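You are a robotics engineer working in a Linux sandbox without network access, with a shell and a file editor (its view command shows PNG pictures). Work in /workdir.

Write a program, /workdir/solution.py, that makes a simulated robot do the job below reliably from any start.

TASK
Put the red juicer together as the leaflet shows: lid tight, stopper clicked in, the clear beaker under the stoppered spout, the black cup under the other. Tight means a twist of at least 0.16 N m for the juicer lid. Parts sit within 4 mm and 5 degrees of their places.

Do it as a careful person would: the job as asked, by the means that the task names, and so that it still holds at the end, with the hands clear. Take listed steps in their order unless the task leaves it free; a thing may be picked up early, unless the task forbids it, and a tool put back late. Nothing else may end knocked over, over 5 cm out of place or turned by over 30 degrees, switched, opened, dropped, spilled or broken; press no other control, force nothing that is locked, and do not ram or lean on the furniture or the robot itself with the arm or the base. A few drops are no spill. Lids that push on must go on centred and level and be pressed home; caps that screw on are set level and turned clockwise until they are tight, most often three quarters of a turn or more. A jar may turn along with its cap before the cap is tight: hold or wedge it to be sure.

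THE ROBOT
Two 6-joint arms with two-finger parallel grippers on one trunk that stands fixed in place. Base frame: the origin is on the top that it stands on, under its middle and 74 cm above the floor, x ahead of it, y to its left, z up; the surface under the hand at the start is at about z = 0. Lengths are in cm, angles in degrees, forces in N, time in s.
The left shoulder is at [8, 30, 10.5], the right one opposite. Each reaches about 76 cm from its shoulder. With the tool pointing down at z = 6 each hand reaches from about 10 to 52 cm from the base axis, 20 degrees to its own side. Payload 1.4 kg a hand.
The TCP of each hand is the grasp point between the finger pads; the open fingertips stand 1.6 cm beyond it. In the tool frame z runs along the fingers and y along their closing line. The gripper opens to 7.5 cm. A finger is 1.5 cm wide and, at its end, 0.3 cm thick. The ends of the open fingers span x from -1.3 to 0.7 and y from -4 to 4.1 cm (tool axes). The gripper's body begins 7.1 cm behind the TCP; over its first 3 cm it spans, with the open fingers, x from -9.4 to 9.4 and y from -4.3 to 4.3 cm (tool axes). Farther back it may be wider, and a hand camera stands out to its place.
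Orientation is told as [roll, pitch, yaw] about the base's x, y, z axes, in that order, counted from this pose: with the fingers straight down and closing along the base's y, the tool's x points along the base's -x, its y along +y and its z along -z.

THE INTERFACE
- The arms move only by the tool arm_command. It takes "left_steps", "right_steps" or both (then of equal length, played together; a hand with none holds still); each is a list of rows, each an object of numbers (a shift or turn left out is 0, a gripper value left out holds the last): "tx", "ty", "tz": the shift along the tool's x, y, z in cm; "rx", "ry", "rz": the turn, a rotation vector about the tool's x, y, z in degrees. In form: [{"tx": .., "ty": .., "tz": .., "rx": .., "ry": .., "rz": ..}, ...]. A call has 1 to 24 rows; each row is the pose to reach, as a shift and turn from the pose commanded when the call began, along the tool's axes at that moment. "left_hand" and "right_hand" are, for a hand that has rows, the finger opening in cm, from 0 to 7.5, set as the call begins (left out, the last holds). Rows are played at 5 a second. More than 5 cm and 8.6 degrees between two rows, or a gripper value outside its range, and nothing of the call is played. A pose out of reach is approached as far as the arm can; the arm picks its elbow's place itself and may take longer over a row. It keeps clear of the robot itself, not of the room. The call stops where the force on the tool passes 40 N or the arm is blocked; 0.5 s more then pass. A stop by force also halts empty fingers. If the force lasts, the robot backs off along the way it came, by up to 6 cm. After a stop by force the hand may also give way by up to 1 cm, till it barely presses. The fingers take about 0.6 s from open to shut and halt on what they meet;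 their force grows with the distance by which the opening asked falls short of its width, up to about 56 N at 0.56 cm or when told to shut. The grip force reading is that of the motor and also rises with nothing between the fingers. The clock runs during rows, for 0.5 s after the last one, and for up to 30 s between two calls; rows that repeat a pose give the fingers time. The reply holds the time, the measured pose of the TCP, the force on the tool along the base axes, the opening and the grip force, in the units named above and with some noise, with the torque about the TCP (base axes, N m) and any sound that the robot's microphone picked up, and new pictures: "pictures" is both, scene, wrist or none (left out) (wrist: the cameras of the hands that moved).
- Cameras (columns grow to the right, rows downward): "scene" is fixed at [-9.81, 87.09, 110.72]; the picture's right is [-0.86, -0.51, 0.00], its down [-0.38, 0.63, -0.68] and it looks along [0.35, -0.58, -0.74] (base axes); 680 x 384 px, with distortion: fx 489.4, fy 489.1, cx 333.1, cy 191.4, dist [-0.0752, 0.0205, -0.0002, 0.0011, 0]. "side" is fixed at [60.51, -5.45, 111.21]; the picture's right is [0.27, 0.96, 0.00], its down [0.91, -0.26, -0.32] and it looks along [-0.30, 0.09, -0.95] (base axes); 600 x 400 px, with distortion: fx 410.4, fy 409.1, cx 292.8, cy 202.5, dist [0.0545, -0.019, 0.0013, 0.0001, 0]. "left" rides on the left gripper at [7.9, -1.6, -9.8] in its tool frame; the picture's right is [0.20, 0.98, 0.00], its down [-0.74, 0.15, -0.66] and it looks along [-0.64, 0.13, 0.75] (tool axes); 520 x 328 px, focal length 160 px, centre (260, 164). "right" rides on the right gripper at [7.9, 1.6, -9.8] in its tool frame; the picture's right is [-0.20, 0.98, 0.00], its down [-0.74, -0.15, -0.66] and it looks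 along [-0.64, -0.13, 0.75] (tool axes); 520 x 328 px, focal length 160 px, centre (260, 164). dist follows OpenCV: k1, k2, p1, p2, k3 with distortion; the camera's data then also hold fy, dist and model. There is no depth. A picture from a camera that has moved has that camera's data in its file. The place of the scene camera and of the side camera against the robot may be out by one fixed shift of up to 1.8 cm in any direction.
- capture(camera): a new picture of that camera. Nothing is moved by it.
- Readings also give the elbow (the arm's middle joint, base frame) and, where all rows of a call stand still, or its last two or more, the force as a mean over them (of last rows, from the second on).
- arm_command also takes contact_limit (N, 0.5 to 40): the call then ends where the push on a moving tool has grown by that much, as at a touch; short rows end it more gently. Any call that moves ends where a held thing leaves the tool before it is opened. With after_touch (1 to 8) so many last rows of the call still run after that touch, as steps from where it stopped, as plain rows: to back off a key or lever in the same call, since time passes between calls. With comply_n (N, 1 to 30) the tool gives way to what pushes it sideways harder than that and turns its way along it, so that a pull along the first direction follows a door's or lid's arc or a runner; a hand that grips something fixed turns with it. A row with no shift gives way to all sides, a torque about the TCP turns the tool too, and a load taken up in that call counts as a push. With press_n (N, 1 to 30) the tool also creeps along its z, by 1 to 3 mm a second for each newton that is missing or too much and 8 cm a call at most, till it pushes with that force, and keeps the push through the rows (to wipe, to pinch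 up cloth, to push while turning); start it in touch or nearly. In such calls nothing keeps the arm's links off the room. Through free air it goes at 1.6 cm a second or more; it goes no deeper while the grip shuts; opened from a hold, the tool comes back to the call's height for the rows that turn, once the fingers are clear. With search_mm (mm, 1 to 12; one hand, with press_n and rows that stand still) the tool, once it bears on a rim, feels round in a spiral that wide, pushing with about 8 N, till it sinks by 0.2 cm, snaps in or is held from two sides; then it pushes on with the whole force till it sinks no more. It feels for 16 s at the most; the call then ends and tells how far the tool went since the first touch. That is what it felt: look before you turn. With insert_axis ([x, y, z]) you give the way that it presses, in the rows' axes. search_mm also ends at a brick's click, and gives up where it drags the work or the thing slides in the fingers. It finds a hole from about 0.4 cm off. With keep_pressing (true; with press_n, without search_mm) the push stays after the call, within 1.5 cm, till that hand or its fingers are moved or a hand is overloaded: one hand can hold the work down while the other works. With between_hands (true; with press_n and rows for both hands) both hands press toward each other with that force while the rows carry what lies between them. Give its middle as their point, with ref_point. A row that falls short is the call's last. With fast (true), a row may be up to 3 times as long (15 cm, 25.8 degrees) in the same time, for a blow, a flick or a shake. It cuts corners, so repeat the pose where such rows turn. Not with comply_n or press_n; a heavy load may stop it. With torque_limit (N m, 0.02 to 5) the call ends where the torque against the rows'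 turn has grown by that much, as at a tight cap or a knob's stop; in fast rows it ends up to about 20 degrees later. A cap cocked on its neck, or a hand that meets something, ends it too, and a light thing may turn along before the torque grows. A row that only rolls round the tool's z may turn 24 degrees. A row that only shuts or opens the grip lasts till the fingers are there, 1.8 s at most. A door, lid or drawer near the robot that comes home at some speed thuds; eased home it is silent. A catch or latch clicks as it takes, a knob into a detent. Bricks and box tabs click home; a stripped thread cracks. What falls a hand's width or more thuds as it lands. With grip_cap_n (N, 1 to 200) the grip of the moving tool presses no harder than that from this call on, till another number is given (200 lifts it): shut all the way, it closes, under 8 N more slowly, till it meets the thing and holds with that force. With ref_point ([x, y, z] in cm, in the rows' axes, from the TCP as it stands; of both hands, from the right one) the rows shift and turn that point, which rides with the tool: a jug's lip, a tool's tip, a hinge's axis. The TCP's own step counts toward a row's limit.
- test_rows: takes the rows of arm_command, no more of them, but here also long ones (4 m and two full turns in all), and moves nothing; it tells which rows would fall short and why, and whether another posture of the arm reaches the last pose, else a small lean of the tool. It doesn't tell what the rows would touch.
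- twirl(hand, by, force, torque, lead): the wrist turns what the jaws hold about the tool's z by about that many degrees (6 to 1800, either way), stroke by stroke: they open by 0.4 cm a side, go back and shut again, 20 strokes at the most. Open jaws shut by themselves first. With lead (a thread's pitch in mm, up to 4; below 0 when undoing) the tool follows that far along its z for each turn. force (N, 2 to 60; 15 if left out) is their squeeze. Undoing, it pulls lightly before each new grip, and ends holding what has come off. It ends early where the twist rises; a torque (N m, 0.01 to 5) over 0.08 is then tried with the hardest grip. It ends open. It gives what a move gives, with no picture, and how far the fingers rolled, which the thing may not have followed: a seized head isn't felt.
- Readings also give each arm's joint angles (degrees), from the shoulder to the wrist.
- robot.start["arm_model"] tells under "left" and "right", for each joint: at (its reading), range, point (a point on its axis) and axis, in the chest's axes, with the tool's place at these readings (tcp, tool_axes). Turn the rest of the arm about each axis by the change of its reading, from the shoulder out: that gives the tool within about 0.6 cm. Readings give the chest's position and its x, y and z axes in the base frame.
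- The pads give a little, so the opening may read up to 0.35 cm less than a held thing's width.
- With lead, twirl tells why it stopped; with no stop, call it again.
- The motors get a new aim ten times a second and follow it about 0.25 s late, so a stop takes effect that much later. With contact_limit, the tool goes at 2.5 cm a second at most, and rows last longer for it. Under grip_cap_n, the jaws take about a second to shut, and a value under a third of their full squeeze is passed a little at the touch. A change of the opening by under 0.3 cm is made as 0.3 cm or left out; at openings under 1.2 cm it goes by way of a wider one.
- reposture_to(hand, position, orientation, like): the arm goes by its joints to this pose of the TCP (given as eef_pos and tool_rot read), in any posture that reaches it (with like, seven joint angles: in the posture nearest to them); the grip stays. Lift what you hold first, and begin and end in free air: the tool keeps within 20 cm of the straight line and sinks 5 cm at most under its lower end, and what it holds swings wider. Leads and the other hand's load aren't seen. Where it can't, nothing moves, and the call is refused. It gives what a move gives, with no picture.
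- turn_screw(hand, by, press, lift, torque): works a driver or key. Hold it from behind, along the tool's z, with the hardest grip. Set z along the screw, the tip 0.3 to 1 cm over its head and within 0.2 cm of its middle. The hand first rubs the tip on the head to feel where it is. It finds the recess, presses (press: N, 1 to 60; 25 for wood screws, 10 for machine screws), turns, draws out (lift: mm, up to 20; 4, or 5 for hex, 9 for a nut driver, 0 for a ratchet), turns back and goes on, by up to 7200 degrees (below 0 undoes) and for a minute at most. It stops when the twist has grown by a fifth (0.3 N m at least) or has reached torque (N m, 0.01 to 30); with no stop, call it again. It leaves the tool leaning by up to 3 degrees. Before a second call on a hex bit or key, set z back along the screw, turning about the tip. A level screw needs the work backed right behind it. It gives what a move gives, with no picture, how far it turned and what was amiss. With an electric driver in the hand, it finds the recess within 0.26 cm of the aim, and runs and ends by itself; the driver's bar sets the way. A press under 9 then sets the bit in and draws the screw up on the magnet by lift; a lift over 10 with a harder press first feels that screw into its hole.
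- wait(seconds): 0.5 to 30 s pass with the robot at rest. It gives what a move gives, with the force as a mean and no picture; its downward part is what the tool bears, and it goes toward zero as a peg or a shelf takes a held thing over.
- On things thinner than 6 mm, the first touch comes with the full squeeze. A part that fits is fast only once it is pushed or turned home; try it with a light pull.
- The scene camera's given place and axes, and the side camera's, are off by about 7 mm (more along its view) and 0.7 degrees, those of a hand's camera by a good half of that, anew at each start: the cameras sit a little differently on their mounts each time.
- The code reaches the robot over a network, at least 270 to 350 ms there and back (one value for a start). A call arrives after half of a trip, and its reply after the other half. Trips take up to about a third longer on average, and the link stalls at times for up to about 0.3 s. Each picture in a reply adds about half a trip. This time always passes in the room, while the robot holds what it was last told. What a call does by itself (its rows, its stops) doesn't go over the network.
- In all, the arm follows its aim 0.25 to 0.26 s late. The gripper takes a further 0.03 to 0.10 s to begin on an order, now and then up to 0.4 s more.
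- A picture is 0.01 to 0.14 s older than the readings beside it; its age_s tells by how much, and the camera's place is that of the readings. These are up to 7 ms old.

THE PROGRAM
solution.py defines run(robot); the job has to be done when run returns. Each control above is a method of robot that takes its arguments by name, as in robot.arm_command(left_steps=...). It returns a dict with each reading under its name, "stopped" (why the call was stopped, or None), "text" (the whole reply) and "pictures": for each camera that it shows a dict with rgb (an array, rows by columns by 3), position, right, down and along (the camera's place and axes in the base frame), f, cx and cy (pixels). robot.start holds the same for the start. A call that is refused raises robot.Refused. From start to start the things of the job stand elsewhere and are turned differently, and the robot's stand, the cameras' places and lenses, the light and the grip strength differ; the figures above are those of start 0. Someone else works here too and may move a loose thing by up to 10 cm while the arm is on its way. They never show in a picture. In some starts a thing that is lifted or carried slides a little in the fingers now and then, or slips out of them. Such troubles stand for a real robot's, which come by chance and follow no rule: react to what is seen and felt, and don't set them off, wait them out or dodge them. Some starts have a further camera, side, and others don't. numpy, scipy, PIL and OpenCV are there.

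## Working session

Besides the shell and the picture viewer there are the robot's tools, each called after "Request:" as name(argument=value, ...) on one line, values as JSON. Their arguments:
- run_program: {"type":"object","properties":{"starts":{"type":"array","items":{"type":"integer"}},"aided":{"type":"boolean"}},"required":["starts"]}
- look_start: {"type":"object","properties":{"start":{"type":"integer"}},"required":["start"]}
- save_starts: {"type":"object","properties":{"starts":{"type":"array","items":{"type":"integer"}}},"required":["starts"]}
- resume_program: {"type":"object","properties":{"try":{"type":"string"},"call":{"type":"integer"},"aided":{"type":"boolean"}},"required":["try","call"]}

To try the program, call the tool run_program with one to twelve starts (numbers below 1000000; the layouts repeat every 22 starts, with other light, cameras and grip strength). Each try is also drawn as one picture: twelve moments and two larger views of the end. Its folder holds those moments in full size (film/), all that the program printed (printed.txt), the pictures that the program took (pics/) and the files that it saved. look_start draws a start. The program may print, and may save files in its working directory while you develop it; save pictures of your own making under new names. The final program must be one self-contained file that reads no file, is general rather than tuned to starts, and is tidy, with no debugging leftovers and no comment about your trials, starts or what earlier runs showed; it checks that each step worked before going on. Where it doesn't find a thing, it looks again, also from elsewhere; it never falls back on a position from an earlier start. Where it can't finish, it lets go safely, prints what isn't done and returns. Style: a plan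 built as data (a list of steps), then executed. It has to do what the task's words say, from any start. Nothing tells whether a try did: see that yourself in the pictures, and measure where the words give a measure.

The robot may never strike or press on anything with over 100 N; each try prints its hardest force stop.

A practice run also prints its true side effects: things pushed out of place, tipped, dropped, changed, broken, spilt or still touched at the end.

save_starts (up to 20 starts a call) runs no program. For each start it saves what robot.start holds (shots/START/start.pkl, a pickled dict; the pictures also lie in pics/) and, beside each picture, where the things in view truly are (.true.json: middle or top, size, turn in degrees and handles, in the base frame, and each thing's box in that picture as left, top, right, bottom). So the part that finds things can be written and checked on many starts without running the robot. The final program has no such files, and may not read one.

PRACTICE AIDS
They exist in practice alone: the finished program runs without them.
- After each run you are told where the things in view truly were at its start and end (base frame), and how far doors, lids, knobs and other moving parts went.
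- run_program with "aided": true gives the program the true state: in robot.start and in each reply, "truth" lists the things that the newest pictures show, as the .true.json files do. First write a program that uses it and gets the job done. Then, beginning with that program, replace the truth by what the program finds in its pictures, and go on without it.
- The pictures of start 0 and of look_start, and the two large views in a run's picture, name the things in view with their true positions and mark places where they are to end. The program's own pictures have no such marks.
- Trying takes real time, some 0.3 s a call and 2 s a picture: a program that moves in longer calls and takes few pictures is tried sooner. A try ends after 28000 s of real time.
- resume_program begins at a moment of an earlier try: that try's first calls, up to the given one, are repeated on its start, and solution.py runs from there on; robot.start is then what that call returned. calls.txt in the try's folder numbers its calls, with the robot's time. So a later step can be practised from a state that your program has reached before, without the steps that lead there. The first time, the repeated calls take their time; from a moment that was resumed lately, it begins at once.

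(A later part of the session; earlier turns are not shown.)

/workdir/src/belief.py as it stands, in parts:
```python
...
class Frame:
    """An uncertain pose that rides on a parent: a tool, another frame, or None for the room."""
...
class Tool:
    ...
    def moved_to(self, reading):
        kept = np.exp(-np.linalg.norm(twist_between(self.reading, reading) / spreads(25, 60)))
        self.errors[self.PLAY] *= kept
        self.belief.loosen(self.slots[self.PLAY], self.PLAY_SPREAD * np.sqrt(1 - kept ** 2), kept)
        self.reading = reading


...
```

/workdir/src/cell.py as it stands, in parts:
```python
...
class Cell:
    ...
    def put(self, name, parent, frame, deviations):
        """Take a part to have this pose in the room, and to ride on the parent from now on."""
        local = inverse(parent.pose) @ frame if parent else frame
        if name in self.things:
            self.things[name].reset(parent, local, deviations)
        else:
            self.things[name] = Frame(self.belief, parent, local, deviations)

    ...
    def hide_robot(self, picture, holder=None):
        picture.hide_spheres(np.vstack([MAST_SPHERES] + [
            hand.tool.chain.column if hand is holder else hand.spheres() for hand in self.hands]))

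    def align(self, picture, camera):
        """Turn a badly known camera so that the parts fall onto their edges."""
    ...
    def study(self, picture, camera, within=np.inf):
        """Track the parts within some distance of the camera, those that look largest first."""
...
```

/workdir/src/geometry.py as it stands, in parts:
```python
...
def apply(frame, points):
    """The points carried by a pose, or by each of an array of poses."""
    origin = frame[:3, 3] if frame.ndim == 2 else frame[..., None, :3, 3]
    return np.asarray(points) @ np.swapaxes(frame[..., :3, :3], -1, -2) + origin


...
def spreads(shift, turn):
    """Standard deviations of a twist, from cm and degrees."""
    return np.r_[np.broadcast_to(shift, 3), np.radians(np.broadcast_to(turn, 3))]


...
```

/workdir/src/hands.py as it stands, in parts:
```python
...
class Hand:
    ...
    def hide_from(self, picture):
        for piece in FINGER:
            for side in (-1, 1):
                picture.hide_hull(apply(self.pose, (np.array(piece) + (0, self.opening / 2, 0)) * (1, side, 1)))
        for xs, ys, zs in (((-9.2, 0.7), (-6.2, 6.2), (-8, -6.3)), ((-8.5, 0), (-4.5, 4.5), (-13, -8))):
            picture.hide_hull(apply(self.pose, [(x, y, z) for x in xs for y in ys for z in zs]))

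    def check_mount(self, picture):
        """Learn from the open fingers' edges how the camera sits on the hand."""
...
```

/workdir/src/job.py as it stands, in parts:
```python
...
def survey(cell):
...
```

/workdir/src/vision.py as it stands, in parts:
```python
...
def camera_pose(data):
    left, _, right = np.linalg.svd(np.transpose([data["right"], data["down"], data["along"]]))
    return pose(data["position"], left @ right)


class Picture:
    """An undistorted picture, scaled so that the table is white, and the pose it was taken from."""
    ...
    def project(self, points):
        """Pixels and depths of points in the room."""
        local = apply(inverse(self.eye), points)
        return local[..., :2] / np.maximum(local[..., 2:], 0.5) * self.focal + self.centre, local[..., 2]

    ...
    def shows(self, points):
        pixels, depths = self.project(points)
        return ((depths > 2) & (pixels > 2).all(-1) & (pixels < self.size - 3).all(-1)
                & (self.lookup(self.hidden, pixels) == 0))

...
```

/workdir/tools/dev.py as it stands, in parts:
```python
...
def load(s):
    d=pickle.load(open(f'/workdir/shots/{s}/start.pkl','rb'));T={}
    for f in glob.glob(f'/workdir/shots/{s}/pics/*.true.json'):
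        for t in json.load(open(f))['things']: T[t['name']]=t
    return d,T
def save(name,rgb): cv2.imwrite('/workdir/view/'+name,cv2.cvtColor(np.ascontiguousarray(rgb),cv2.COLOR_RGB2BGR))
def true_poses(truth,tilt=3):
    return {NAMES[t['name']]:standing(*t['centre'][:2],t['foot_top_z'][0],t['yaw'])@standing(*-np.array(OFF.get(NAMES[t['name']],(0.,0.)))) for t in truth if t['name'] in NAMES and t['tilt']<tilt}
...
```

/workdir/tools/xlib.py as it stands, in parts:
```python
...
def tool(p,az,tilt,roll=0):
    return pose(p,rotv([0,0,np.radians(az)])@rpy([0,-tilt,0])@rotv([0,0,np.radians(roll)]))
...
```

Request:
run_program(starts=[1,2,3,5,7,10,12,13,15,16,18,21], aided=true)

```text
start 1: the program ran to its end; ended at 67 s after 24 calls; force stops 0; side effects: none; picture: runs/019_start1/film.png
truly, at the start (base frame, cm): juicer base middle [37.2, 3.6, 9.0], turned 34.0 degrees; juicer drum middle [43.3, 32.7, 3.8], turned -87.0 degrees; wiper frame middle [20.9, 35.2, 2.5], turned 166.0 degrees; juicer strainer middle [20.2, 4.1, 3.2], turned 50.0 degrees; auger middle [28.6, 21.3, 3.7], turned -33.0 degrees; hopper middle [23.2, -22.7, 2.6], turned -22.0 degrees; pusher middle [21.6, -6.2, 4.5], turned 7.0 degrees; juice beaker middle [17.3, 18.1, 5.3], turned -75.0 degrees; pulp cup middle [38.8, -32.9, 5.3], turned -71.0 degrees; juicer lid middle [46.1, -18.0, 3.8], turned 20.0 degrees; spout stopper middle [43.4, -41.4, 1.3], turned -41.0 degrees; beet shot bottle middle [37.0, -46.5, 4.1], turned -121.0 degrees; berry shot bottle middle [45.5, -47.0, 4.1], turned -80.0 degrees; leaflet middle [61.9, 34.0, 13.3], turned -90.0 degrees; carrot shot bottle middle [28.5, -46.0, 4.1], turned -84.0 degrees; melon shot bottle middle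 [43.0, -54.2, 4.1], turned -113.0 degrees
truly, at the end (base frame, cm): juicer base middle [37.2, 3.6, 9.0], turned 34.0 degrees; juicer drum middle [43.3, 32.7, 3.8], turned -87.0 degrees; wiper frame middle [20.9, 35.2, 2.5], turned 166.0 degrees; juicer strainer middle [20.2, 4.1, 3.2], turned 50.0 degrees; auger middle [28.6, 21.3, 3.7], turned -33.0 degrees; hopper middle [23.2, -22.7, 2.6], turned -22.0 degrees; pusher middle [21.6, -6.2, 4.5], turned 7.0 degrees; juice beaker middle [17.3, 18.1, 5.3], turned -75.0 degrees; pulp cup middle [38.8, -32.9, 5.3], turned -71.0 degrees; juicer lid middle [46.1, -18.0, 3.8], turned 20.0 degrees; spout stopper middle [43.4, -41.4, 1.3], turned -41.0 degrees; carrot shot bottle middle [28.5, -46.0, 4.1], turned -84.0 degrees; ginger shot bottle middle [26.0, -53.5, 4.1], turned -125.0 degrees; coconut shot bottle middle [34.0, -54.0, 4.1], turned -117.0 degrees; beet shot bottle middle [37.0, -46.5, 4.1], turned -121.0 degrees; kale shot bottle middle [26.0, -62.0, 4.1], turned -88.0 degrees

start 2: the program ran to its end; ended at 67 s after 24 calls; force stops 0; side effects: none; picture: runs/019_start2/film.png
truly, at the start (base frame, cm): juicer base middle [51.7, 10.5, 9.0], turned 10.0 degrees; juicer drum middle [41.2, 42.6, 3.8], turned -72.0 degrees; wiper frame middle [15.6, 47.4, 2.5], turned 171.0 degrees; juicer strainer middle [20.6, 30.8, 3.2], turned 7.0 degrees; auger middle [22.8, -4.1, 3.7], turned -102.0 degrees; hopper middle [20.6, -20.1, 2.6], turned 48.0 degrees; pusher middle [38.9, 10.5, 4.5], turned -114.0 degrees; juice beaker middle [14.4, 7.2, 5.3], turned 25.0 degrees; pulp cup middle [47.5, -25.7, 5.3], turned 155.0 degrees; juicer lid middle [43.7, -8.9, 3.8], turned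 -78.0 degrees; spout stopper middle [31.1, 17.1, 1.3], turned -9.0 degrees; beet shot bottle middle [37.0, -36.5, 4.1], turned -121.0 degrees; berry shot bottle middle [45.5, -37.0, 4.1], turned -80.0 degrees; carrot shot bottle middle [28.5, -36.0, 4.1], turned -84.0 degrees; melon shot bottle middle [43.0, -44.2, 4.1], turned -113.0 degrees; coconut shot bottle middle [34.0, -44.0, 4.1], turned -117.0 degrees
truly, at the end (base frame, cm): juicer base middle [51.7, 10.5, 9.0], turned 10.0 degrees; juicer drum middle [41.2, 42.6, 3.8], turned -72.0 degrees; wiper frame middle [15.6, 47.4, 2.5], turned 171.0 degrees; juicer strainer middle [20.6, 30.8, 3.2], turned 7.0 degrees; auger middle [22.8, -4.1, 3.7], turned -102.0 degrees; hopper middle [20.6, -20.1, 2.6], turned 48.0 degrees; pusher middle [38.9, 10.5, 4.5], turned -114.0 degrees; juice beaker middle [14.4, 7.2, 5.3], turned 25.0 degrees; pulp cup middle [47.5, -25.7, 5.3], turned 155.0 degrees; juicer lid middle [43.7, -8.9, 3.8], turned -78.0 degrees; spout stopper middle [31.1, 17.1, 1.3], turned -9.0 degrees; kale shot bottle middle [26.0, -52.0, 4.1], turned -88.0 degrees; ginger shot bottle middle [26.0, -43.5, 4.1], turned -125.0 degrees; coconut shot bottle middle [34.0, -44.0, 4.1], turned -117.0 degrees; carrot shot bottle middle [28.5, -36.0, 4.1], turned -84.0 degrees; beet shot bottle middle [37.0, -36.5, 4.1], turned -121.0 degrees

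start 3: the program ran to its end; ended at 65 s after 24 calls; force stops 0; side effects: none; picture: runs/019_start3/film.png
truly, at the start (base frame, cm): juicer base middle [39.0, 24.1, 9.0], turned 179.0 degrees; juicer drum middle [42.2, 50.3, 3.8], turned -88.0 degrees; wiper frame middle [25.2, 69.8, 2.5], turned 169.0 degrees; juicer strainer middle [24.6, 47.1, 3.2], turned 107.0 degrees; auger middle [22.9, 22.3, 3.7], turned 48.0 degrees; hopper middle [37.5, 5.7, 2.6], turned -129.0 degrees; pusher middle [18.4, 7.7, 4.5], turned -158.0 degrees; juice beaker middle [12.9, 48.8, 5.3], turned -94.0 degrees; pulp cup middle [42.7, -8.6, 5.3], turned 112.0 degrees; juicer lid middle [56.3, 13.3, 3.8], turned -180.0 degrees; spout stopper middle [25.1, -4.2, 1.3], turned -30.0 degrees; beet shot bottle middle [37.0, -26.5, 4.1], turned -121.0 degrees; melon shot bottle middle [43.0, -34.2, 4.1], turned -113.0 degrees; berry shot bottle middle [45.5, -27.0, 4.1], turned -80.0 degrees; coconut shot bottle middle [34.0, -34.0, 4.1], turned -117.0 degrees; carrot shot bottle middle [28.5, -26.0, 4.1], turned -84.0 degrees
truly, at the end (base frame, cm): juicer base middle [39.0, 24.1, 9.0], turned 179.0 degrees; juicer drum middle [42.2, 50.3, 3.8], turned -88.0 degrees; wiper frame middle [25.2, 69.8, 2.5], turned 169.0 degrees; juicer strainer middle [24.6, 47.1, 3.2], turned 107.0 degrees; auger middle [22.9, 22.3, 3.7], turned 48.0 degrees; hopper middle [37.5, 5.7, 2.6], turned -129.0 degrees; pusher middle [18.4, 7.7, 4.5], turned -158.0 degrees; juice beaker middle [12.9, 48.8, 5.3], turned -94.0 degrees; pulp cup middle [42.7, -8.6, 5.3], turned 112.0 degrees; juicer lid middle [56.3, 13.3, 3.8], turned -180.0 degrees; spout stopper middle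 [25.1, -4.2, 1.3], turned -30.0 degrees; kale shot bottle middle [26.0, -42.0, 4.1], turned -88.0 degrees; ginger shot bottle middle [26.0, -33.5, 4.1], turned -125.0 degrees; coconut shot bottle middle [34.0, -34.0, 4.1], turned -117.0 degrees; week rack middle [41.0, -52.0, 1.5], turned -90.0 degrees; carrot shot bottle middle [28.5, -26.0, 4.1], turned -84.0 degrees

start 5: the program ran to its end; ended at 66 s after 24 calls; force stops 0; side effects: none; picture: runs/019_start5/film.png
truly, at the start (base frame, cm): juicer base middle [49.1, -15.8, 9.0], turned -88.0 degrees; juicer drum middle [41.6, 16.7, 3.8], turned -86.0 degrees; wiper frame middle [15.0, 9.9, 2.5], turned 73.0 degrees; juicer strainer middle [19.2, -10.1, 3.2], turned -77.0 degrees; auger middle [16.5, -22.2, 3.7], turned 165.0 degrees; hopper middle [20.3, -41.2, 2.6], turned -177.0 degrees; pusher middle [26.7, -30.6, 4.5], turned 63.0 degrees; juice beaker middle [32.1, -14.0, 5.3], turned 95.0 degrees; pulp cup middle [45.5, -53.5, 5.3], turned -74.0 degrees; juicer lid middle [44.7, -37.7, 3.8], turned 147.0 degrees; spout stopper middle [31.8, -6.2, 1.3], turned -62.0 degrees; ginger shot bottle middle [26.0, -68.5, 4.1], turned -125.0 degrees; carrot shot bottle middle [28.5, -61.0, 4.1], turned -84.0 degrees; kale shot bottle middle [26.0, -77.0, 4.1], turned -88.0 degrees; coconut shot bottle middle [34.0, -69.0, 4.1], turned -117.0 degrees; beet shot bottle middle [37.0, -61.5, 4.1], turned -121.0 degrees
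truly, at the end (base frame, cm): juicer base middle [49.1, -15.8, 9.0], turned -88.0 degrees; juicer drum middle [41.6, 16.7, 3.8], turned -86.0 degrees; wiper frame middle [15.0, 9.9, 2.5], turned 73.0 degrees; juicer strainer middle [19.2, -10.1, 3.2], turned -77.0 degrees; auger middle [16.5, -22.2, 3.7], turned 165.0 degrees; hopper middle [20.3, -41.2, 2.6], turned -177.0 degrees; pusher middle [26.7, -30.6, 4.5], turned 63.0 degrees; juice beaker middle [32.1, -14.0, 5.3], turned 95.0 degrees; pulp cup middle [45.5, -53.5, 5.3], turned -74.0 degrees; juicer lid middle [44.7, -37.7, 3.8], turned 147.0 degrees; spout stopper middle [31.8, -6.2, 1.3], turned -62.0 degrees; orange slice middle [25.2, 57.9, 1.7], turned -90.0 degrees; carrot shot bottle middle [28.5, -61.0, 4.1], turned -84.0 degrees; pineapple ring middle [33.6, 57.9, 1.7], turned 111.0 degrees; kiwi slice middle [16.8, 57.9, 1.7], turned 178.0 degrees; beet shot bottle middle [37.0, -61.5, 4.1], turned -121.0 degrees

start 7: the program ran to its end; ended at 66 s after 24 calls; force stops 0; side effects: none; picture: runs/019_start7/film.png
truly, at the start (base frame, cm): juicer base middle [41.2, 28.5, 9.0], turned -98.0 degrees; juicer drum middle [39.0, 70.8, 3.8], turned 89.0 degrees; wiper frame middle [12.5, 64.1, 2.5], turned -22.0 degrees; juicer strainer middle [36.7, 42.1, 3.2], turned -177.0 degrees; auger middle [13.2, 51.0, 3.7], turned 91.0 degrees; hopper middle [26.6, 2.7, 2.6], turned -1.0 degrees; pusher middle [27.3, 38.5, 4.5], turned -28.0 degrees; juice beaker middle [23.0, 28.7, 5.3], turned -14.0 degrees; pulp cup middle [9.1, 16.2, 5.3], turned 63.0 degrees; juicer lid middle [42.9, 6.0, 3.8], turned -91.0 degrees; spout stopper middle [20.6, 41.8, 1.3], turned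 -46.0 degrees; melon shot bottle middle [43.0, -24.2, 4.1], turned -113.0 degrees; coconut shot bottle middle [34.0, -24.0, 4.1], turned -117.0 degrees; beet shot bottle middle [37.0, -16.5, 4.1], turned -121.0 degrees; berry shot bottle middle [45.5, -17.0, 4.1], turned -80.0 degrees; kale shot bottle middle [26.0, -32.0, 4.1], turned -88.0 degrees
truly, at the end (base frame, cm): juicer base middle [41.2, 28.5, 9.0], turned -98.0 degrees; juicer drum middle [39.0, 70.8, 3.8], turned 89.0 degrees; wiper frame middle [12.5, 64.1, 2.5], turned -22.0 degrees; juicer strainer middle [36.7, 42.1, 3.2], turned -177.0 degrees; auger middle [13.2, 51.0, 3.7], turned 91.0 degrees; hopper middle [26.6, 2.7, 2.6], turned -1.0 degrees; pusher middle [27.3, 38.5, 4.5], turned -28.0 degrees; juice beaker middle [23.0, 28.7, 5.3], turned -14.0 degrees; pulp cup middle [9.1, 16.2, 5.3], turned 63.0 degrees; juicer lid middle [42.9, 6.0, 3.8], turned -91.0 degrees; spout stopper middle [20.6, 41.8, 1.3], turned -46.0 degrees; kale shot bottle middle [26.0, -32.0, 4.1], turned -88.0 degrees; week rack middle [41.0, -42.0, 1.5], turned -90.0 degrees; ginger shot bottle middle [26.0, -23.5, 4.1], turned -125.0 degrees; coconut shot bottle middle [34.0, -24.0, 4.1], turned -117.0 degrees; melon shot bottle middle [43.0, -24.2, 4.1], turned -113.0 degrees

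start 10: the program ran to its end; ended at 66 s after 24 calls; force stops 0; side effects: none; picture: runs/019_start10/film.png
truly, at the start (base frame, cm): juicer base middle [46.3, 12.0, 9.0], turned 59.0 degrees; juicer drum middle [43.1, 41.9, 3.8], turned -84.0 degrees; wiper frame middle [18.9, 46.2, 2.5], turned 148.0 degrees; juicer strainer middle [23.1, 15.1, 3.2], turned 150.0 degrees; auger middle [20.4, 2.0, 3.7], turned 2.0 degrees; hopper middle [26.4, -24.2, 2.6], turned 52.0 degrees; pusher middle [18.9, -7.4, 4.5], turned -81.0 degrees; juice beaker middle [11.5, 14.3, 5.3], turned 76.0 degrees; pulp cup middle [52.8, -20.2, 5.3], turned 17.0 degrees; juicer lid middle [43.2, -6.7, 3.8], turned 92.0 degrees; spout stopper middle [30.2, -2.8, 1.3], turned 21.0 degrees; beet shot bottle middle [37.0, -36.5, 4.1], turned -121.0 degrees; berry shot bottle middle [45.5, -37.0, 4.1], turned -80.0 degrees; carrot shot bottle middle [28.5, -36.0, 4.1], turned -84.0 degrees; melon shot bottle middle [43.0, -44.2, 4.1], turned -113.0 degrees; coconut shot bottle middle [34.0, -44.0, 4.1], turned -117.0 degrees
truly, at the end (base frame, cm): juicer base middle [46.3, 12.0, 9.0], turned 59.0 degrees; juicer drum middle [43.1, 41.9, 3.8], turned -84.0 degrees; wiper frame middle [18.9, 46.2, 2.5], turned 148.0 degrees; juicer strainer middle [23.1, 15.1, 3.2], turned 150.0 degrees; auger middle [20.4, 2.0, 3.7], turned 2.0 degrees; hopper middle [26.4, -24.2, 2.6], turned 52.0 degrees; pusher middle [18.9, -7.4, 4.5], turned -81.0 degrees; juice beaker middle [11.5, 14.3, 5.3], turned 76.0 degrees; pulp cup middle [52.8, -20.2, 5.3], turned 17.0 degrees; juicer lid middle [43.2, -6.7, 3.8], turned 92.0 degrees; spout stopper middle [30.2, -2.8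, 1.3], turned 21.0 degrees; kale shot bottle middle [26.0, -52.0, 4.1], turned -88.0 degrees; ginger shot bottle middle [26.0, -43.5, 4.1], turned -125.0 degrees; coconut shot bottle middle [34.0, -44.0, 4.1], turned -117.0 degrees; carrot shot bottle middle [28.5, -36.0, 4.1], turned -84.0 degrees; beet shot bottle middle [37.0, -36.5, 4.1], turned -121.0 degrees

start 12: the program ran to its end; ended at 69 s after 24 calls; force stops 0; side effects: none; picture: runs/019_start12/film.png
truly, at the start (base frame, cm): juicer base middle [38.7, 14.6, 9.0], turned -83.0 degrees; juicer drum middle [40.5, 42.4, 3.8], turned -99.0 degrees; wiper frame middle [18.8, 52.2, 2.5], turned 108.0 degrees; juicer strainer middle [16.8, 19.1, 3.2], turned -31.0 degrees; auger middle [15.2, 5.9, 3.7], turned -152.0 degrees; hopper middle [26.2, -18.1, 2.6], turned -103.0 degrees; pusher middle [27.6, -3.6, 4.5], turned 8.0 degrees; juice beaker middle [24.6, 35.9, 5.3], turned -133.0 degrees; pulp cup middle [42.7, -24.6, 5.3], turned -92.0 degrees; juicer lid middle [52.7, -6.0, 3.8], turned 37.0 degrees; spout stopper middle [15.6, -21.8, 1.3], turned 100.0 degrees; beet shot bottle middle [37.0, -36.5, 4.1], turned -121.0 degrees; berry shot bottle middle [45.5, -37.0, 4.1], turned -80.0 degrees; carrot shot bottle middle [28.5, -36.0, 4.1], turned -84.0 degrees; melon shot bottle middle [43.0, -44.2, 4.1], turned -113.0 degrees; coconut shot bottle middle [34.0, -44.0, 4.1], turned -117.0 degrees
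truly, at the end (base frame, cm): juicer base middle [38.7, 14.6, 9.0], turned -83.0 degrees; juicer drum middle [40.5, 42.4, 3.8], turned -99.0 degrees; wiper frame middle [18.8, 52.2, 2.5], turned 108.0 degrees; juicer strainer middle [16.8, 19.1, 3.2], turned -31.0 degrees; auger middle [15.2, 5.9, 3.7], turned -152.0 degrees; hopper middle [26.2, -18.1, 2.6], turned -103.0 degrees; pusher middle [27.6, -3.6, 4.5], turned 8.0 degrees; juice beaker middle [24.6, 35.9, 5.3], turned -133.0 degrees; pulp cup middle [42.7, -24.6, 5.3], turned -92.0 degrees; juicer lid middle [52.7, -6.0, 3.8], turned 37.0 degrees; spout stopper middle [15.6, -21.8, 1.3], turned 100.0 degrees; kale shot bottle middle [26.0, -52.0, 4.1], turned -88.0 degrees; ginger shot bottle middle [26.0, -43.5, 4.1], turned -125.0 degrees; coconut shot bottle middle [34.0, -44.0, 4.1], turned -117.0 degrees; carrot shot bottle middle [28.5, -36.0, 4.1], turned -84.0 degrees; beet shot bottle middle [37.0, -36.5, 4.1], turned -121.0 degrees

start 13: the program ran to its end; ended at 67 s after 24 calls; force stops 0; side effects: none; picture: runs/019_start13/film.png
truly, at the start (base frame, cm): juicer base middle [47.0, 28.0, 9.0], turned -85.0 degrees; juicer drum middle [41.2, 65.7, 3.8], turned -81.0 degrees; wiper frame middle [23.6, 73.5, 2.5], turned 89.0 degrees; juicer strainer middle [18.5, 19.0, 3.2], turned -146.0 degrees; auger middle [14.6, 47.1, 3.7], turned 128.0 degrees; hopper middle [13.2, -3.5, 2.6], turned -168.0 degrees; pusher middle [18.5, 7.8, 4.5], turned 75.0 degrees; juice beaker middle [28.4, 48.0, 5.3], turned 7.0 degrees; pulp cup middle [39.0, -4.2, 5.3], turned -142.0 degrees; juicer lid middle [45.6, 11.6, 3.8], turned -101.0 degrees; spout stopper middle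 [27.4, 16.9, 1.3], turned 150.0 degrees; melon shot bottle middle [43.0, -24.2, 4.1], turned -113.0 degrees; coconut shot bottle middle [34.0, -24.0, 4.1], turned -117.0 degrees; beet shot bottle middle [37.0, -16.5, 4.1], turned -121.0 degrees; berry shot bottle middle [45.5, -17.0, 4.1], turned -80.0 degrees; week rack middle [41.0, -42.0, 1.5], turned -90.0 degrees
truly, at the end (base frame, cm): juicer base middle [47.0, 28.0, 9.0], turned -85.0 degrees; juicer drum middle [41.2, 65.7, 3.8], turned -81.0 degrees; wiper frame middle [23.6, 73.5, 2.5], turned 89.0 degrees; juicer strainer middle [18.5, 19.0, 3.2], turned -146.0 degrees; auger middle [14.6, 47.1, 3.7], turned 128.0 degrees; hopper middle [13.2, -3.5, 2.6], turned -168.0 degrees; pusher middle [18.5, 7.8, 4.5], turned 75.0 degrees; juice beaker middle [28.4, 48.0, 5.3], turned 7.0 degrees; pulp cup middle [39.0, -4.2, 5.3], turned -142.0 degrees; juicer lid middle [45.6, 11.6, 3.8], turned -101.0 degrees; spout stopper middle [27.4, 16.9, 1.3], turned 150.0 degrees; kale shot bottle middle [26.0, -32.0, 4.1], turned -88.0 degrees; week rack middle [41.0, -42.0, 1.5], turned -90.0 degrees; ginger shot bottle middle [26.0, -23.5, 4.1], turned -125.0 degrees; coconut shot bottle middle [34.0, -24.0, 4.1], turned -117.0 degrees; melon shot bottle middle [43.0, -24.2, 4.1], turned -113.0 degrees

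start 15: the program ran to its end; ended at 67 s after 24 calls; force stops 0; side effects: none; picture: runs/019_start15/film.png
truly, at the start (base frame, cm): juicer base middle [39.5, -17.8, 9.0], turned -92.0 degrees; juicer drum middle [42.8, 11.6, 3.8], turned -86.0 degrees; wiper frame middle [23.7, 22.9, 2.5], turned 128.0 degrees; juicer strainer middle [18.0, 7.3, 3.2], turned 175.0 degrees; auger middle [20.1, -22.5, 3.7], turned -77.0 degrees; hopper middle [15.6, -56.2, 2.6], turned -34.0 degrees; pusher middle [22.8, -34.2, 4.5], turned -27.0 degrees; juice beaker middle [28.0, -2.0, 5.3], turned -89.0 degrees; pulp cup middle [55.5, -51.9, 5.3], turned -179.0 degrees; juicer lid middle [44.6, -36.6, 3.8], turned -155.0 degrees; spout stopper middle [48.7, -50.5, 1.3], turned 62.0 degrees; carrot shot bottle middle [28.5, -66.0, 4.1], turned -84.0 degrees; ginger shot bottle middle [26.0, -73.5, 4.1], turned -125.0 degrees; beet shot bottle middle [37.0, -66.5, 4.1], turned -121.0 degrees; coconut shot bottle middle [34.0, -74.0, 4.1], turned -117.0 degrees; kale shot bottle middle [26.0, -82.0, 4.1], turned -88.0 degrees
truly, at the end (base frame, cm): juicer base middle [39.5, -17.8, 9.0], turned -92.0 degrees; juicer drum middle [42.8, 11.6, 3.8], turned -86.0 degrees; wiper frame middle [23.7, 22.9, 2.5], turned 128.0 degrees; juicer strainer middle [18.0, 7.3, 3.2], turned 175.0 degrees; auger middle [20.1, -22.5, 3.7], turned -77.0 degrees; hopper middle [15.6, -56.2, 2.6], turned -34.0 degrees; pusher middle [22.8, -34.2, 4.5], turned -27.0 degrees; juice beaker middle [28.0, -2.0, 5.3], turned -89.0 degrees; pulp cup middle [55.5, -51.9, 5.3], turned -179.0 degrees; juicer lid middle [44.6, -36.6, 3.8], turned -155.0 degrees; spout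 stopper middle [48.7, -50.5, 1.3], turned 62.0 degrees; orange slice middle [25.2, 52.9, 1.7], turned -90.0 degrees; kiwi slice middle [16.8, 52.9, 1.7], turned 178.0 degrees; pineapple ring middle [33.6, 52.9, 1.7], turned 111.0 degrees; pineapple ring middle [25.2, 61.3, 1.7], turned -23.0 degrees; fruit board middle [21.0, 61.3, 0.6], turned -90.0 degrees

start 16: the program ran to its end; ended at 66 s after 24 calls; force stops 0; side effects: none; picture: runs/019_start16/film.png
truly, at the start (base frame, cm): juicer base middle [53.6, 9.3, 9.0], turned 130.0 degrees; juicer drum middle [40.7, 34.7, 3.8], turned -79.0 degrees; wiper frame middle [13.9, 50.6, 2.5], turned -109.0 degrees; juicer strainer middle [20.1, 18.5, 3.2], turned -76.0 degrees; auger middle [35.4, 10.4, 3.7], turned -119.0 degrees; hopper middle [17.7, -10.0, 2.6], turned -12.0 degrees; pusher middle [15.5, 3.3, 4.5], turned 84.0 degrees; juice beaker middle [22.4, 36.7, 5.3], turned 66.0 degrees; pulp cup middle [45.3, -26.4, 5.3], turned 143.0 degrees; juicer lid middle [40.6, -10.3, 3.8], turned -11.0 degrees; spout stopper middle [25.5, -29.2, 1.3], turned 123.0 degrees; beet shot bottle middle [37.0, -36.5, 4.1], turned -121.0 degrees; berry shot bottle middle [45.5, -37.0, 4.1], turned -80.0 degrees; carrot shot bottle middle [28.5, -36.0, 4.1], turned -84.0 degrees; melon shot bottle middle [43.0, -44.2, 4.1], turned -113.0 degrees; coconut shot bottle middle [34.0, -44.0, 4.1], turned -117.0 degrees
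truly, at the end (base frame, cm): juicer base middle [53.6, 9.3, 9.0], turned 130.0 degrees; juicer drum middle [40.7, 34.7, 3.8], turned -79.0 degrees; wiper frame middle [13.9, 50.6, 2.5], turned -109.0 degrees; juicer strainer middle [20.1, 18.5, 3.2], turned -76.0 degrees; auger middle [35.4, 10.4, 3.7], turned -119.0 degrees; hopper middle [17.7, -10.0, 2.6], turned -12.0 degrees; pusher middle [15.5, 3.3, 4.5], turned 84.0 degrees; juice beaker middle [22.4, 36.7, 5.3], turned 66.0 degrees; pulp cup middle [45.3, -26.4, 5.3], turned 143.0 degrees; juicer lid middle [40.6, -10.3, 3.8], turned -11.0 degrees; spout stopper middle [25.5, -29.2, 1.3], turned 123.0 degrees; kale shot bottle middle [26.0, -52.0, 4.1], turned -88.0 degrees; ginger shot bottle middle [26.0, -43.5, 4.1], turned -125.0 degrees; coconut shot bottle middle [34.0, -44.0, 4.1], turned -117.0 degrees; carrot shot bottle middle [28.5, -36.0, 4.1], turned -84.0 degrees; beet shot bottle middle [37.0, -36.5, 4.1], turned -121.0 degrees

start 18: the program ran to its end; ended at 68 s after 24 calls; force stops 0; side effects: none; picture: runs/019_start18/film.png
truly, at the start (base frame, cm): juicer base middle [44.4, -6.8, 9.0], turned 95.0 degrees; juicer drum middle [43.1, 21.9, 3.8], turned -84.0 degrees; wiper frame middle [24.5, 34.3, 2.5], turned -55.0 degrees; juicer strainer middle [32.4, -21.2, 3.2], turned -4.0 degrees; auger middle [12.7, 1.6, 3.7], turned -146.0 degrees; hopper middle [24.4, -42.2, 2.6], turned -164.0 degrees; pusher middle [16.5, -20.0, 4.5], turned -166.0 degrees; juice beaker middle [26.5, 13.0, 5.3], turned -168.0 degrees; pulp cup middle [52.7, -42.2, 5.3], turned -101.0 degrees; juicer lid middle [51.9, -23.5, 3.8], turned 89.0 degrees; spout stopper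 middle [35.9, -44.4, 1.3], turned 93.0 degrees; carrot shot bottle middle [28.5, -56.0, 4.1], turned -84.0 degrees; ginger shot bottle middle [26.0, -63.5, 4.1], turned -125.0 degrees; beet shot bottle middle [37.0, -56.5, 4.1], turned -121.0 degrees; coconut shot bottle middle [34.0, -64.0, 4.1], turned -117.0 degrees; leaflet middle [61.9, 24.0, 13.3], turned -90.0 degrees
truly, at the end (base frame, cm): juicer base middle [44.4, -6.8, 9.0], turned 95.0 degrees; juicer drum middle [43.1, 21.9, 3.8], turned -84.0 degrees; wiper frame middle [24.5, 34.3, 2.5], turned -55.0 degrees; juicer strainer middle [32.4, -21.2, 3.2], turned -4.0 degrees; auger middle [12.7, 1.6, 3.7], turned -146.0 degrees; hopper middle [24.4, -42.2, 2.6], turned -164.0 degrees; pusher middle [16.5, -20.0, 4.5], turned -166.0 degrees; juice beaker middle [26.5, 13.0, 5.3], turned -168.0 degrees; pulp cup middle [52.7, -42.2, 5.3], turned -101.0 degrees; juicer lid middle [51.9, -23.5, 3.8], turned 89.0 degrees; spout stopper middle [35.9, -44.4, 1.3], turned 93.0 degrees; carrot shot bottle middle [28.5, -56.0, 4.1], turned -84.0 degrees; beet shot bottle middle [37.0, -56.5, 4.1], turned -121.0 degrees; ginger shot bottle middle [26.0, -63.5, 4.1], turned -125.0 degrees; coconut shot bottle middle [34.0, -64.0, 4.1], turned -117.0 degrees; orange slice middle [25.2, 62.9, 1.7], turned -90.0 degrees

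start 21: the program ran to its end; ended at 66 s after 24 calls; force stops 0; side effects: none; picture: runs/019_start21/film.png
truly, at the start (base frame, cm): juicer base middle [38.1, 17.3, 9.0], turned 107.0 degrees; juicer drum middle [37.9, 60.9, 3.8], turned -5.0 degrees; wiper frame middle [11.4, 47.5, 2.5], turned -152.0 degrees; juicer strainer middle [22.1, 32.5, 3.2], turned -82.0 degrees; auger middle [15.9, 20.3, 3.7], turned 172.0 degrees; hopper middle [14.4, -14.4, 2.6], turned 27.0 degrees; pusher middle [43.7, 33.7, 4.5], turned 15.0 degrees; juice beaker middle [29.9, 43.1, 5.3], turned 163.0 degrees; pulp cup middle [19.8, 6.8, 5.3], turned 66.0 degrees; juicer lid middle [43.2, -1.6, 3.8], turned -91.0 degrees; spout stopper middle [30.5, 4.4, 1.3], turned -94.0 degrees; beet shot bottle middle [37.0, -26.5, 4.1], turned -121.0 degrees; melon shot bottle middle [43.0, -34.2, 4.1], turned -113.0 degrees; berry shot bottle middle [45.5, -27.0, 4.1], turned -80.0 degrees; coconut shot bottle middle [34.0, -34.0, 4.1], turned -117.0 degrees; carrot shot bottle middle [28.5, -26.0, 4.1], turned -84.0 degrees
truly, at the end (base frame, cm): juicer base middle [38.1, 17.3, 9.0], turned 107.0 degrees; juicer drum middle [37.9, 60.9, 3.8], turned -5.0 degrees; wiper frame middle [11.4, 47.5, 2.5], turned -152.0 degrees; juicer strainer middle [22.1, 32.5, 3.2], turned -82.0 degrees; auger middle [15.9, 20.3, 3.7], turned 172.0 degrees; hopper middle [14.4, -14.4, 2.6], turned 27.0 degrees; pusher middle [43.7, 33.7, 4.5], turned 15.0 degrees; juice beaker middle [29.9, 43.1, 5.3], turned 163.0 degrees; pulp cup middle [19.8, 6.8, 5.3], turned 66.0 degrees; juicer lid middle [43.2, -1.6, 3.8], turned -91.0 degrees; spout stopper middle [30.5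, 4.4, 1.3], turned -94.0 degrees; kale shot bottle middle [26.0, -42.0, 4.1], turned -88.0 degrees; ginger shot bottle middle [26.0, -33.5, 4.1], turned -125.0 degrees; coconut shot bottle middle [34.0, -34.0, 4.1], turned -117.0 degrees; week rack middle [41.0, -52.0, 1.5], turned -90.0 degrees; melon shot bottle middle [43.0, -34.2, 4.1], turned -113.0 degrees
```

```bash
cd /workdir; for d in runs/019* runs/02* runs/03*; do echo $d $(cat $d/dev.txt); done
```

```text
runs/019_start1 15:11:17 101 2
runs/019_start10 15:10:13 90 2
runs/019_start12 15:10:40 98 2
runs/019_start13 15:10:14 90 2
runs/019_start15 15:11:11 102 2
runs/019_start16 15:10:11 90 2
runs/019_start18 15:10:41 99 2
runs/019_start2 15:10:14 96 2
runs/019_start21 15:11:18 95 2
runs/019_start3 15:11:16 94 2
runs/019_start5 15:10:37 94 2
runs/019_start7 15:10:39 99 2
runs/02*
runs/03*cat: 'runs/02*/dev.txt': No such file or directory
cat: 'runs/03*/dev.txt': No such file or directory
```

```bash
cd /workdir
cat > tools/ds.py <<'E'
from dev import *
from cell import *
SETS=sorted(glob.glob('/workdir/runs/*/survey.pkl'),key=lambda f:int(f.split('start')[1].split('/')[0]))
class R: pass
def truth_of(D):
    T={}
    for s in [D['start']]+D['shots']:
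        for t in s['truth']: T[t['name']]=t
    return T
def calibrated(f):
    D=pickle.load(open(f,'rb'));r=R();r.start=D['start'];c=Cell(r);T=truth_of(D);P=true_poses(T.values());out=[]
    for n,F in P.items(): c.put(n,None,F,spreads(.05,.5)*STANDING)
    for s in D['shots']:
        for h in c.hands: h.tool.moved_to(s['reading'][h.side]);h.opening=s['opening'][h.side]
        h=next((h for h in c.hands if h.side==s['cam']),None)
        cam=h.camera if h else Frame(c.belief,None,camera_pose(s['data']),spreads(1.2,.7))
        p=Picture(s['data'],cam.pose)
        if h: h.hide_from(p);h.check_mount(p)
        c.hide_robot(p,h);c.align(p,cam);ag=c.study(p,cam);out.append((s['cam'],p,ag))
    return c,P,out
E
cat > /tmp/d2.py <<'E'
from ds import *
rows=[];AG={}
for f in SETS:
    c,P,V=calibrated(f);row=[]
    for cam,p,ag in V:
        for n,a in ag.items(): AG.setdefault((n,cam in SIDES),[]).append(a)
    for n,k in (('beaker',7),('stopper',3),('auger',3)):
        ims=[]
        for cam,p,ag in V:
            m=apply(P[n],PARTS[n].middle)
            if p.shows(m):
                px,d=p.project(m);r=max(PARTS[n].span*1.3*p.focal/d,8)
                ims.append(cv2.resize(cv2.getRectSubPix(p.image,(int(2*r),)*2,tuple(px)),(140,140),interpolation=cv2.INTER_CUBIC))
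        ims=(ims if n=='beaker' else ims[:1]+ims[2:])[:k];row+=ims+[np.zeros((140,140,3),np.float32)]*(k-len(ims))
    rows.append(np.hstack(row))
save('b.png',np.uint8(np.clip(np.vstack(rows[:8])*.85,0,1)*255))
for k,v in sorted(AG.items()): print(k,len(v),np.percentile(v,[10,30,50,70,90]))
E
time tools/py /tmp/d2.py
```

```text
('auger', False) 19 [0.88 0.97 1.   1.   1.  ]
('auger', True) 50 [0.73 0.83 0.88 0.96 1.  ]
('base', False) 24 [0.74 0.78 0.85 0.88 0.92]
('base', True) 63 [0.66 0.76 0.8  0.87 0.92]
('beaker', False) 16 [0.88 0.94 1.   1.   1.  ]
('beaker', True) 20 [0.78 0.88 0.94 0.98 1.  ]
('cup', False) 22 [0.89 0.94 0.98 1.   1.  ]
('cup', True) 51 [0.88 0.97 1.   1.   1.  ]
('drum', False) 23 [0.64 0.73 0.76 0.8  0.87]
('drum', True) 53 [0.59 0.73 0.81 0.85 0.92]
('hopper', False) 20 [0.78 0.83 0.85 0.91 1.  ]
('hopper', True) 54 [0.62 0.76 0.81 0.9  0.98]
('lid', False) 23 [0.57 0.7  0.75 0.8  0.83]
('lid', True) 60 [0.73 0.78 0.83 0.86 0.91]
('pusher', False) 21 [0.94 1.   1.   1.   1.  ]
('pusher', True) 50 [0.81 0.95 1.   1.   1.  ]
('stopper', False) 18 [0.94 1.   1.   1.   1.  ]
('stopper', True) 39 [1. 1. 1. 1. 1.]
('strainer', False) 21 [0.63 0.67 0.67 0.74 0.77]
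('strainer', True) 51 [0.54 0.62 0.69 0.77 0.82]
('wiper', False) 21 [0.88 0.89 0.9  0.92 0.94]
('wiper', True) 49 [0.82 0.9  0.93 0.96 0.99]
real	0m44.495s
user	1m19.384s
sys	0m0.706s
```

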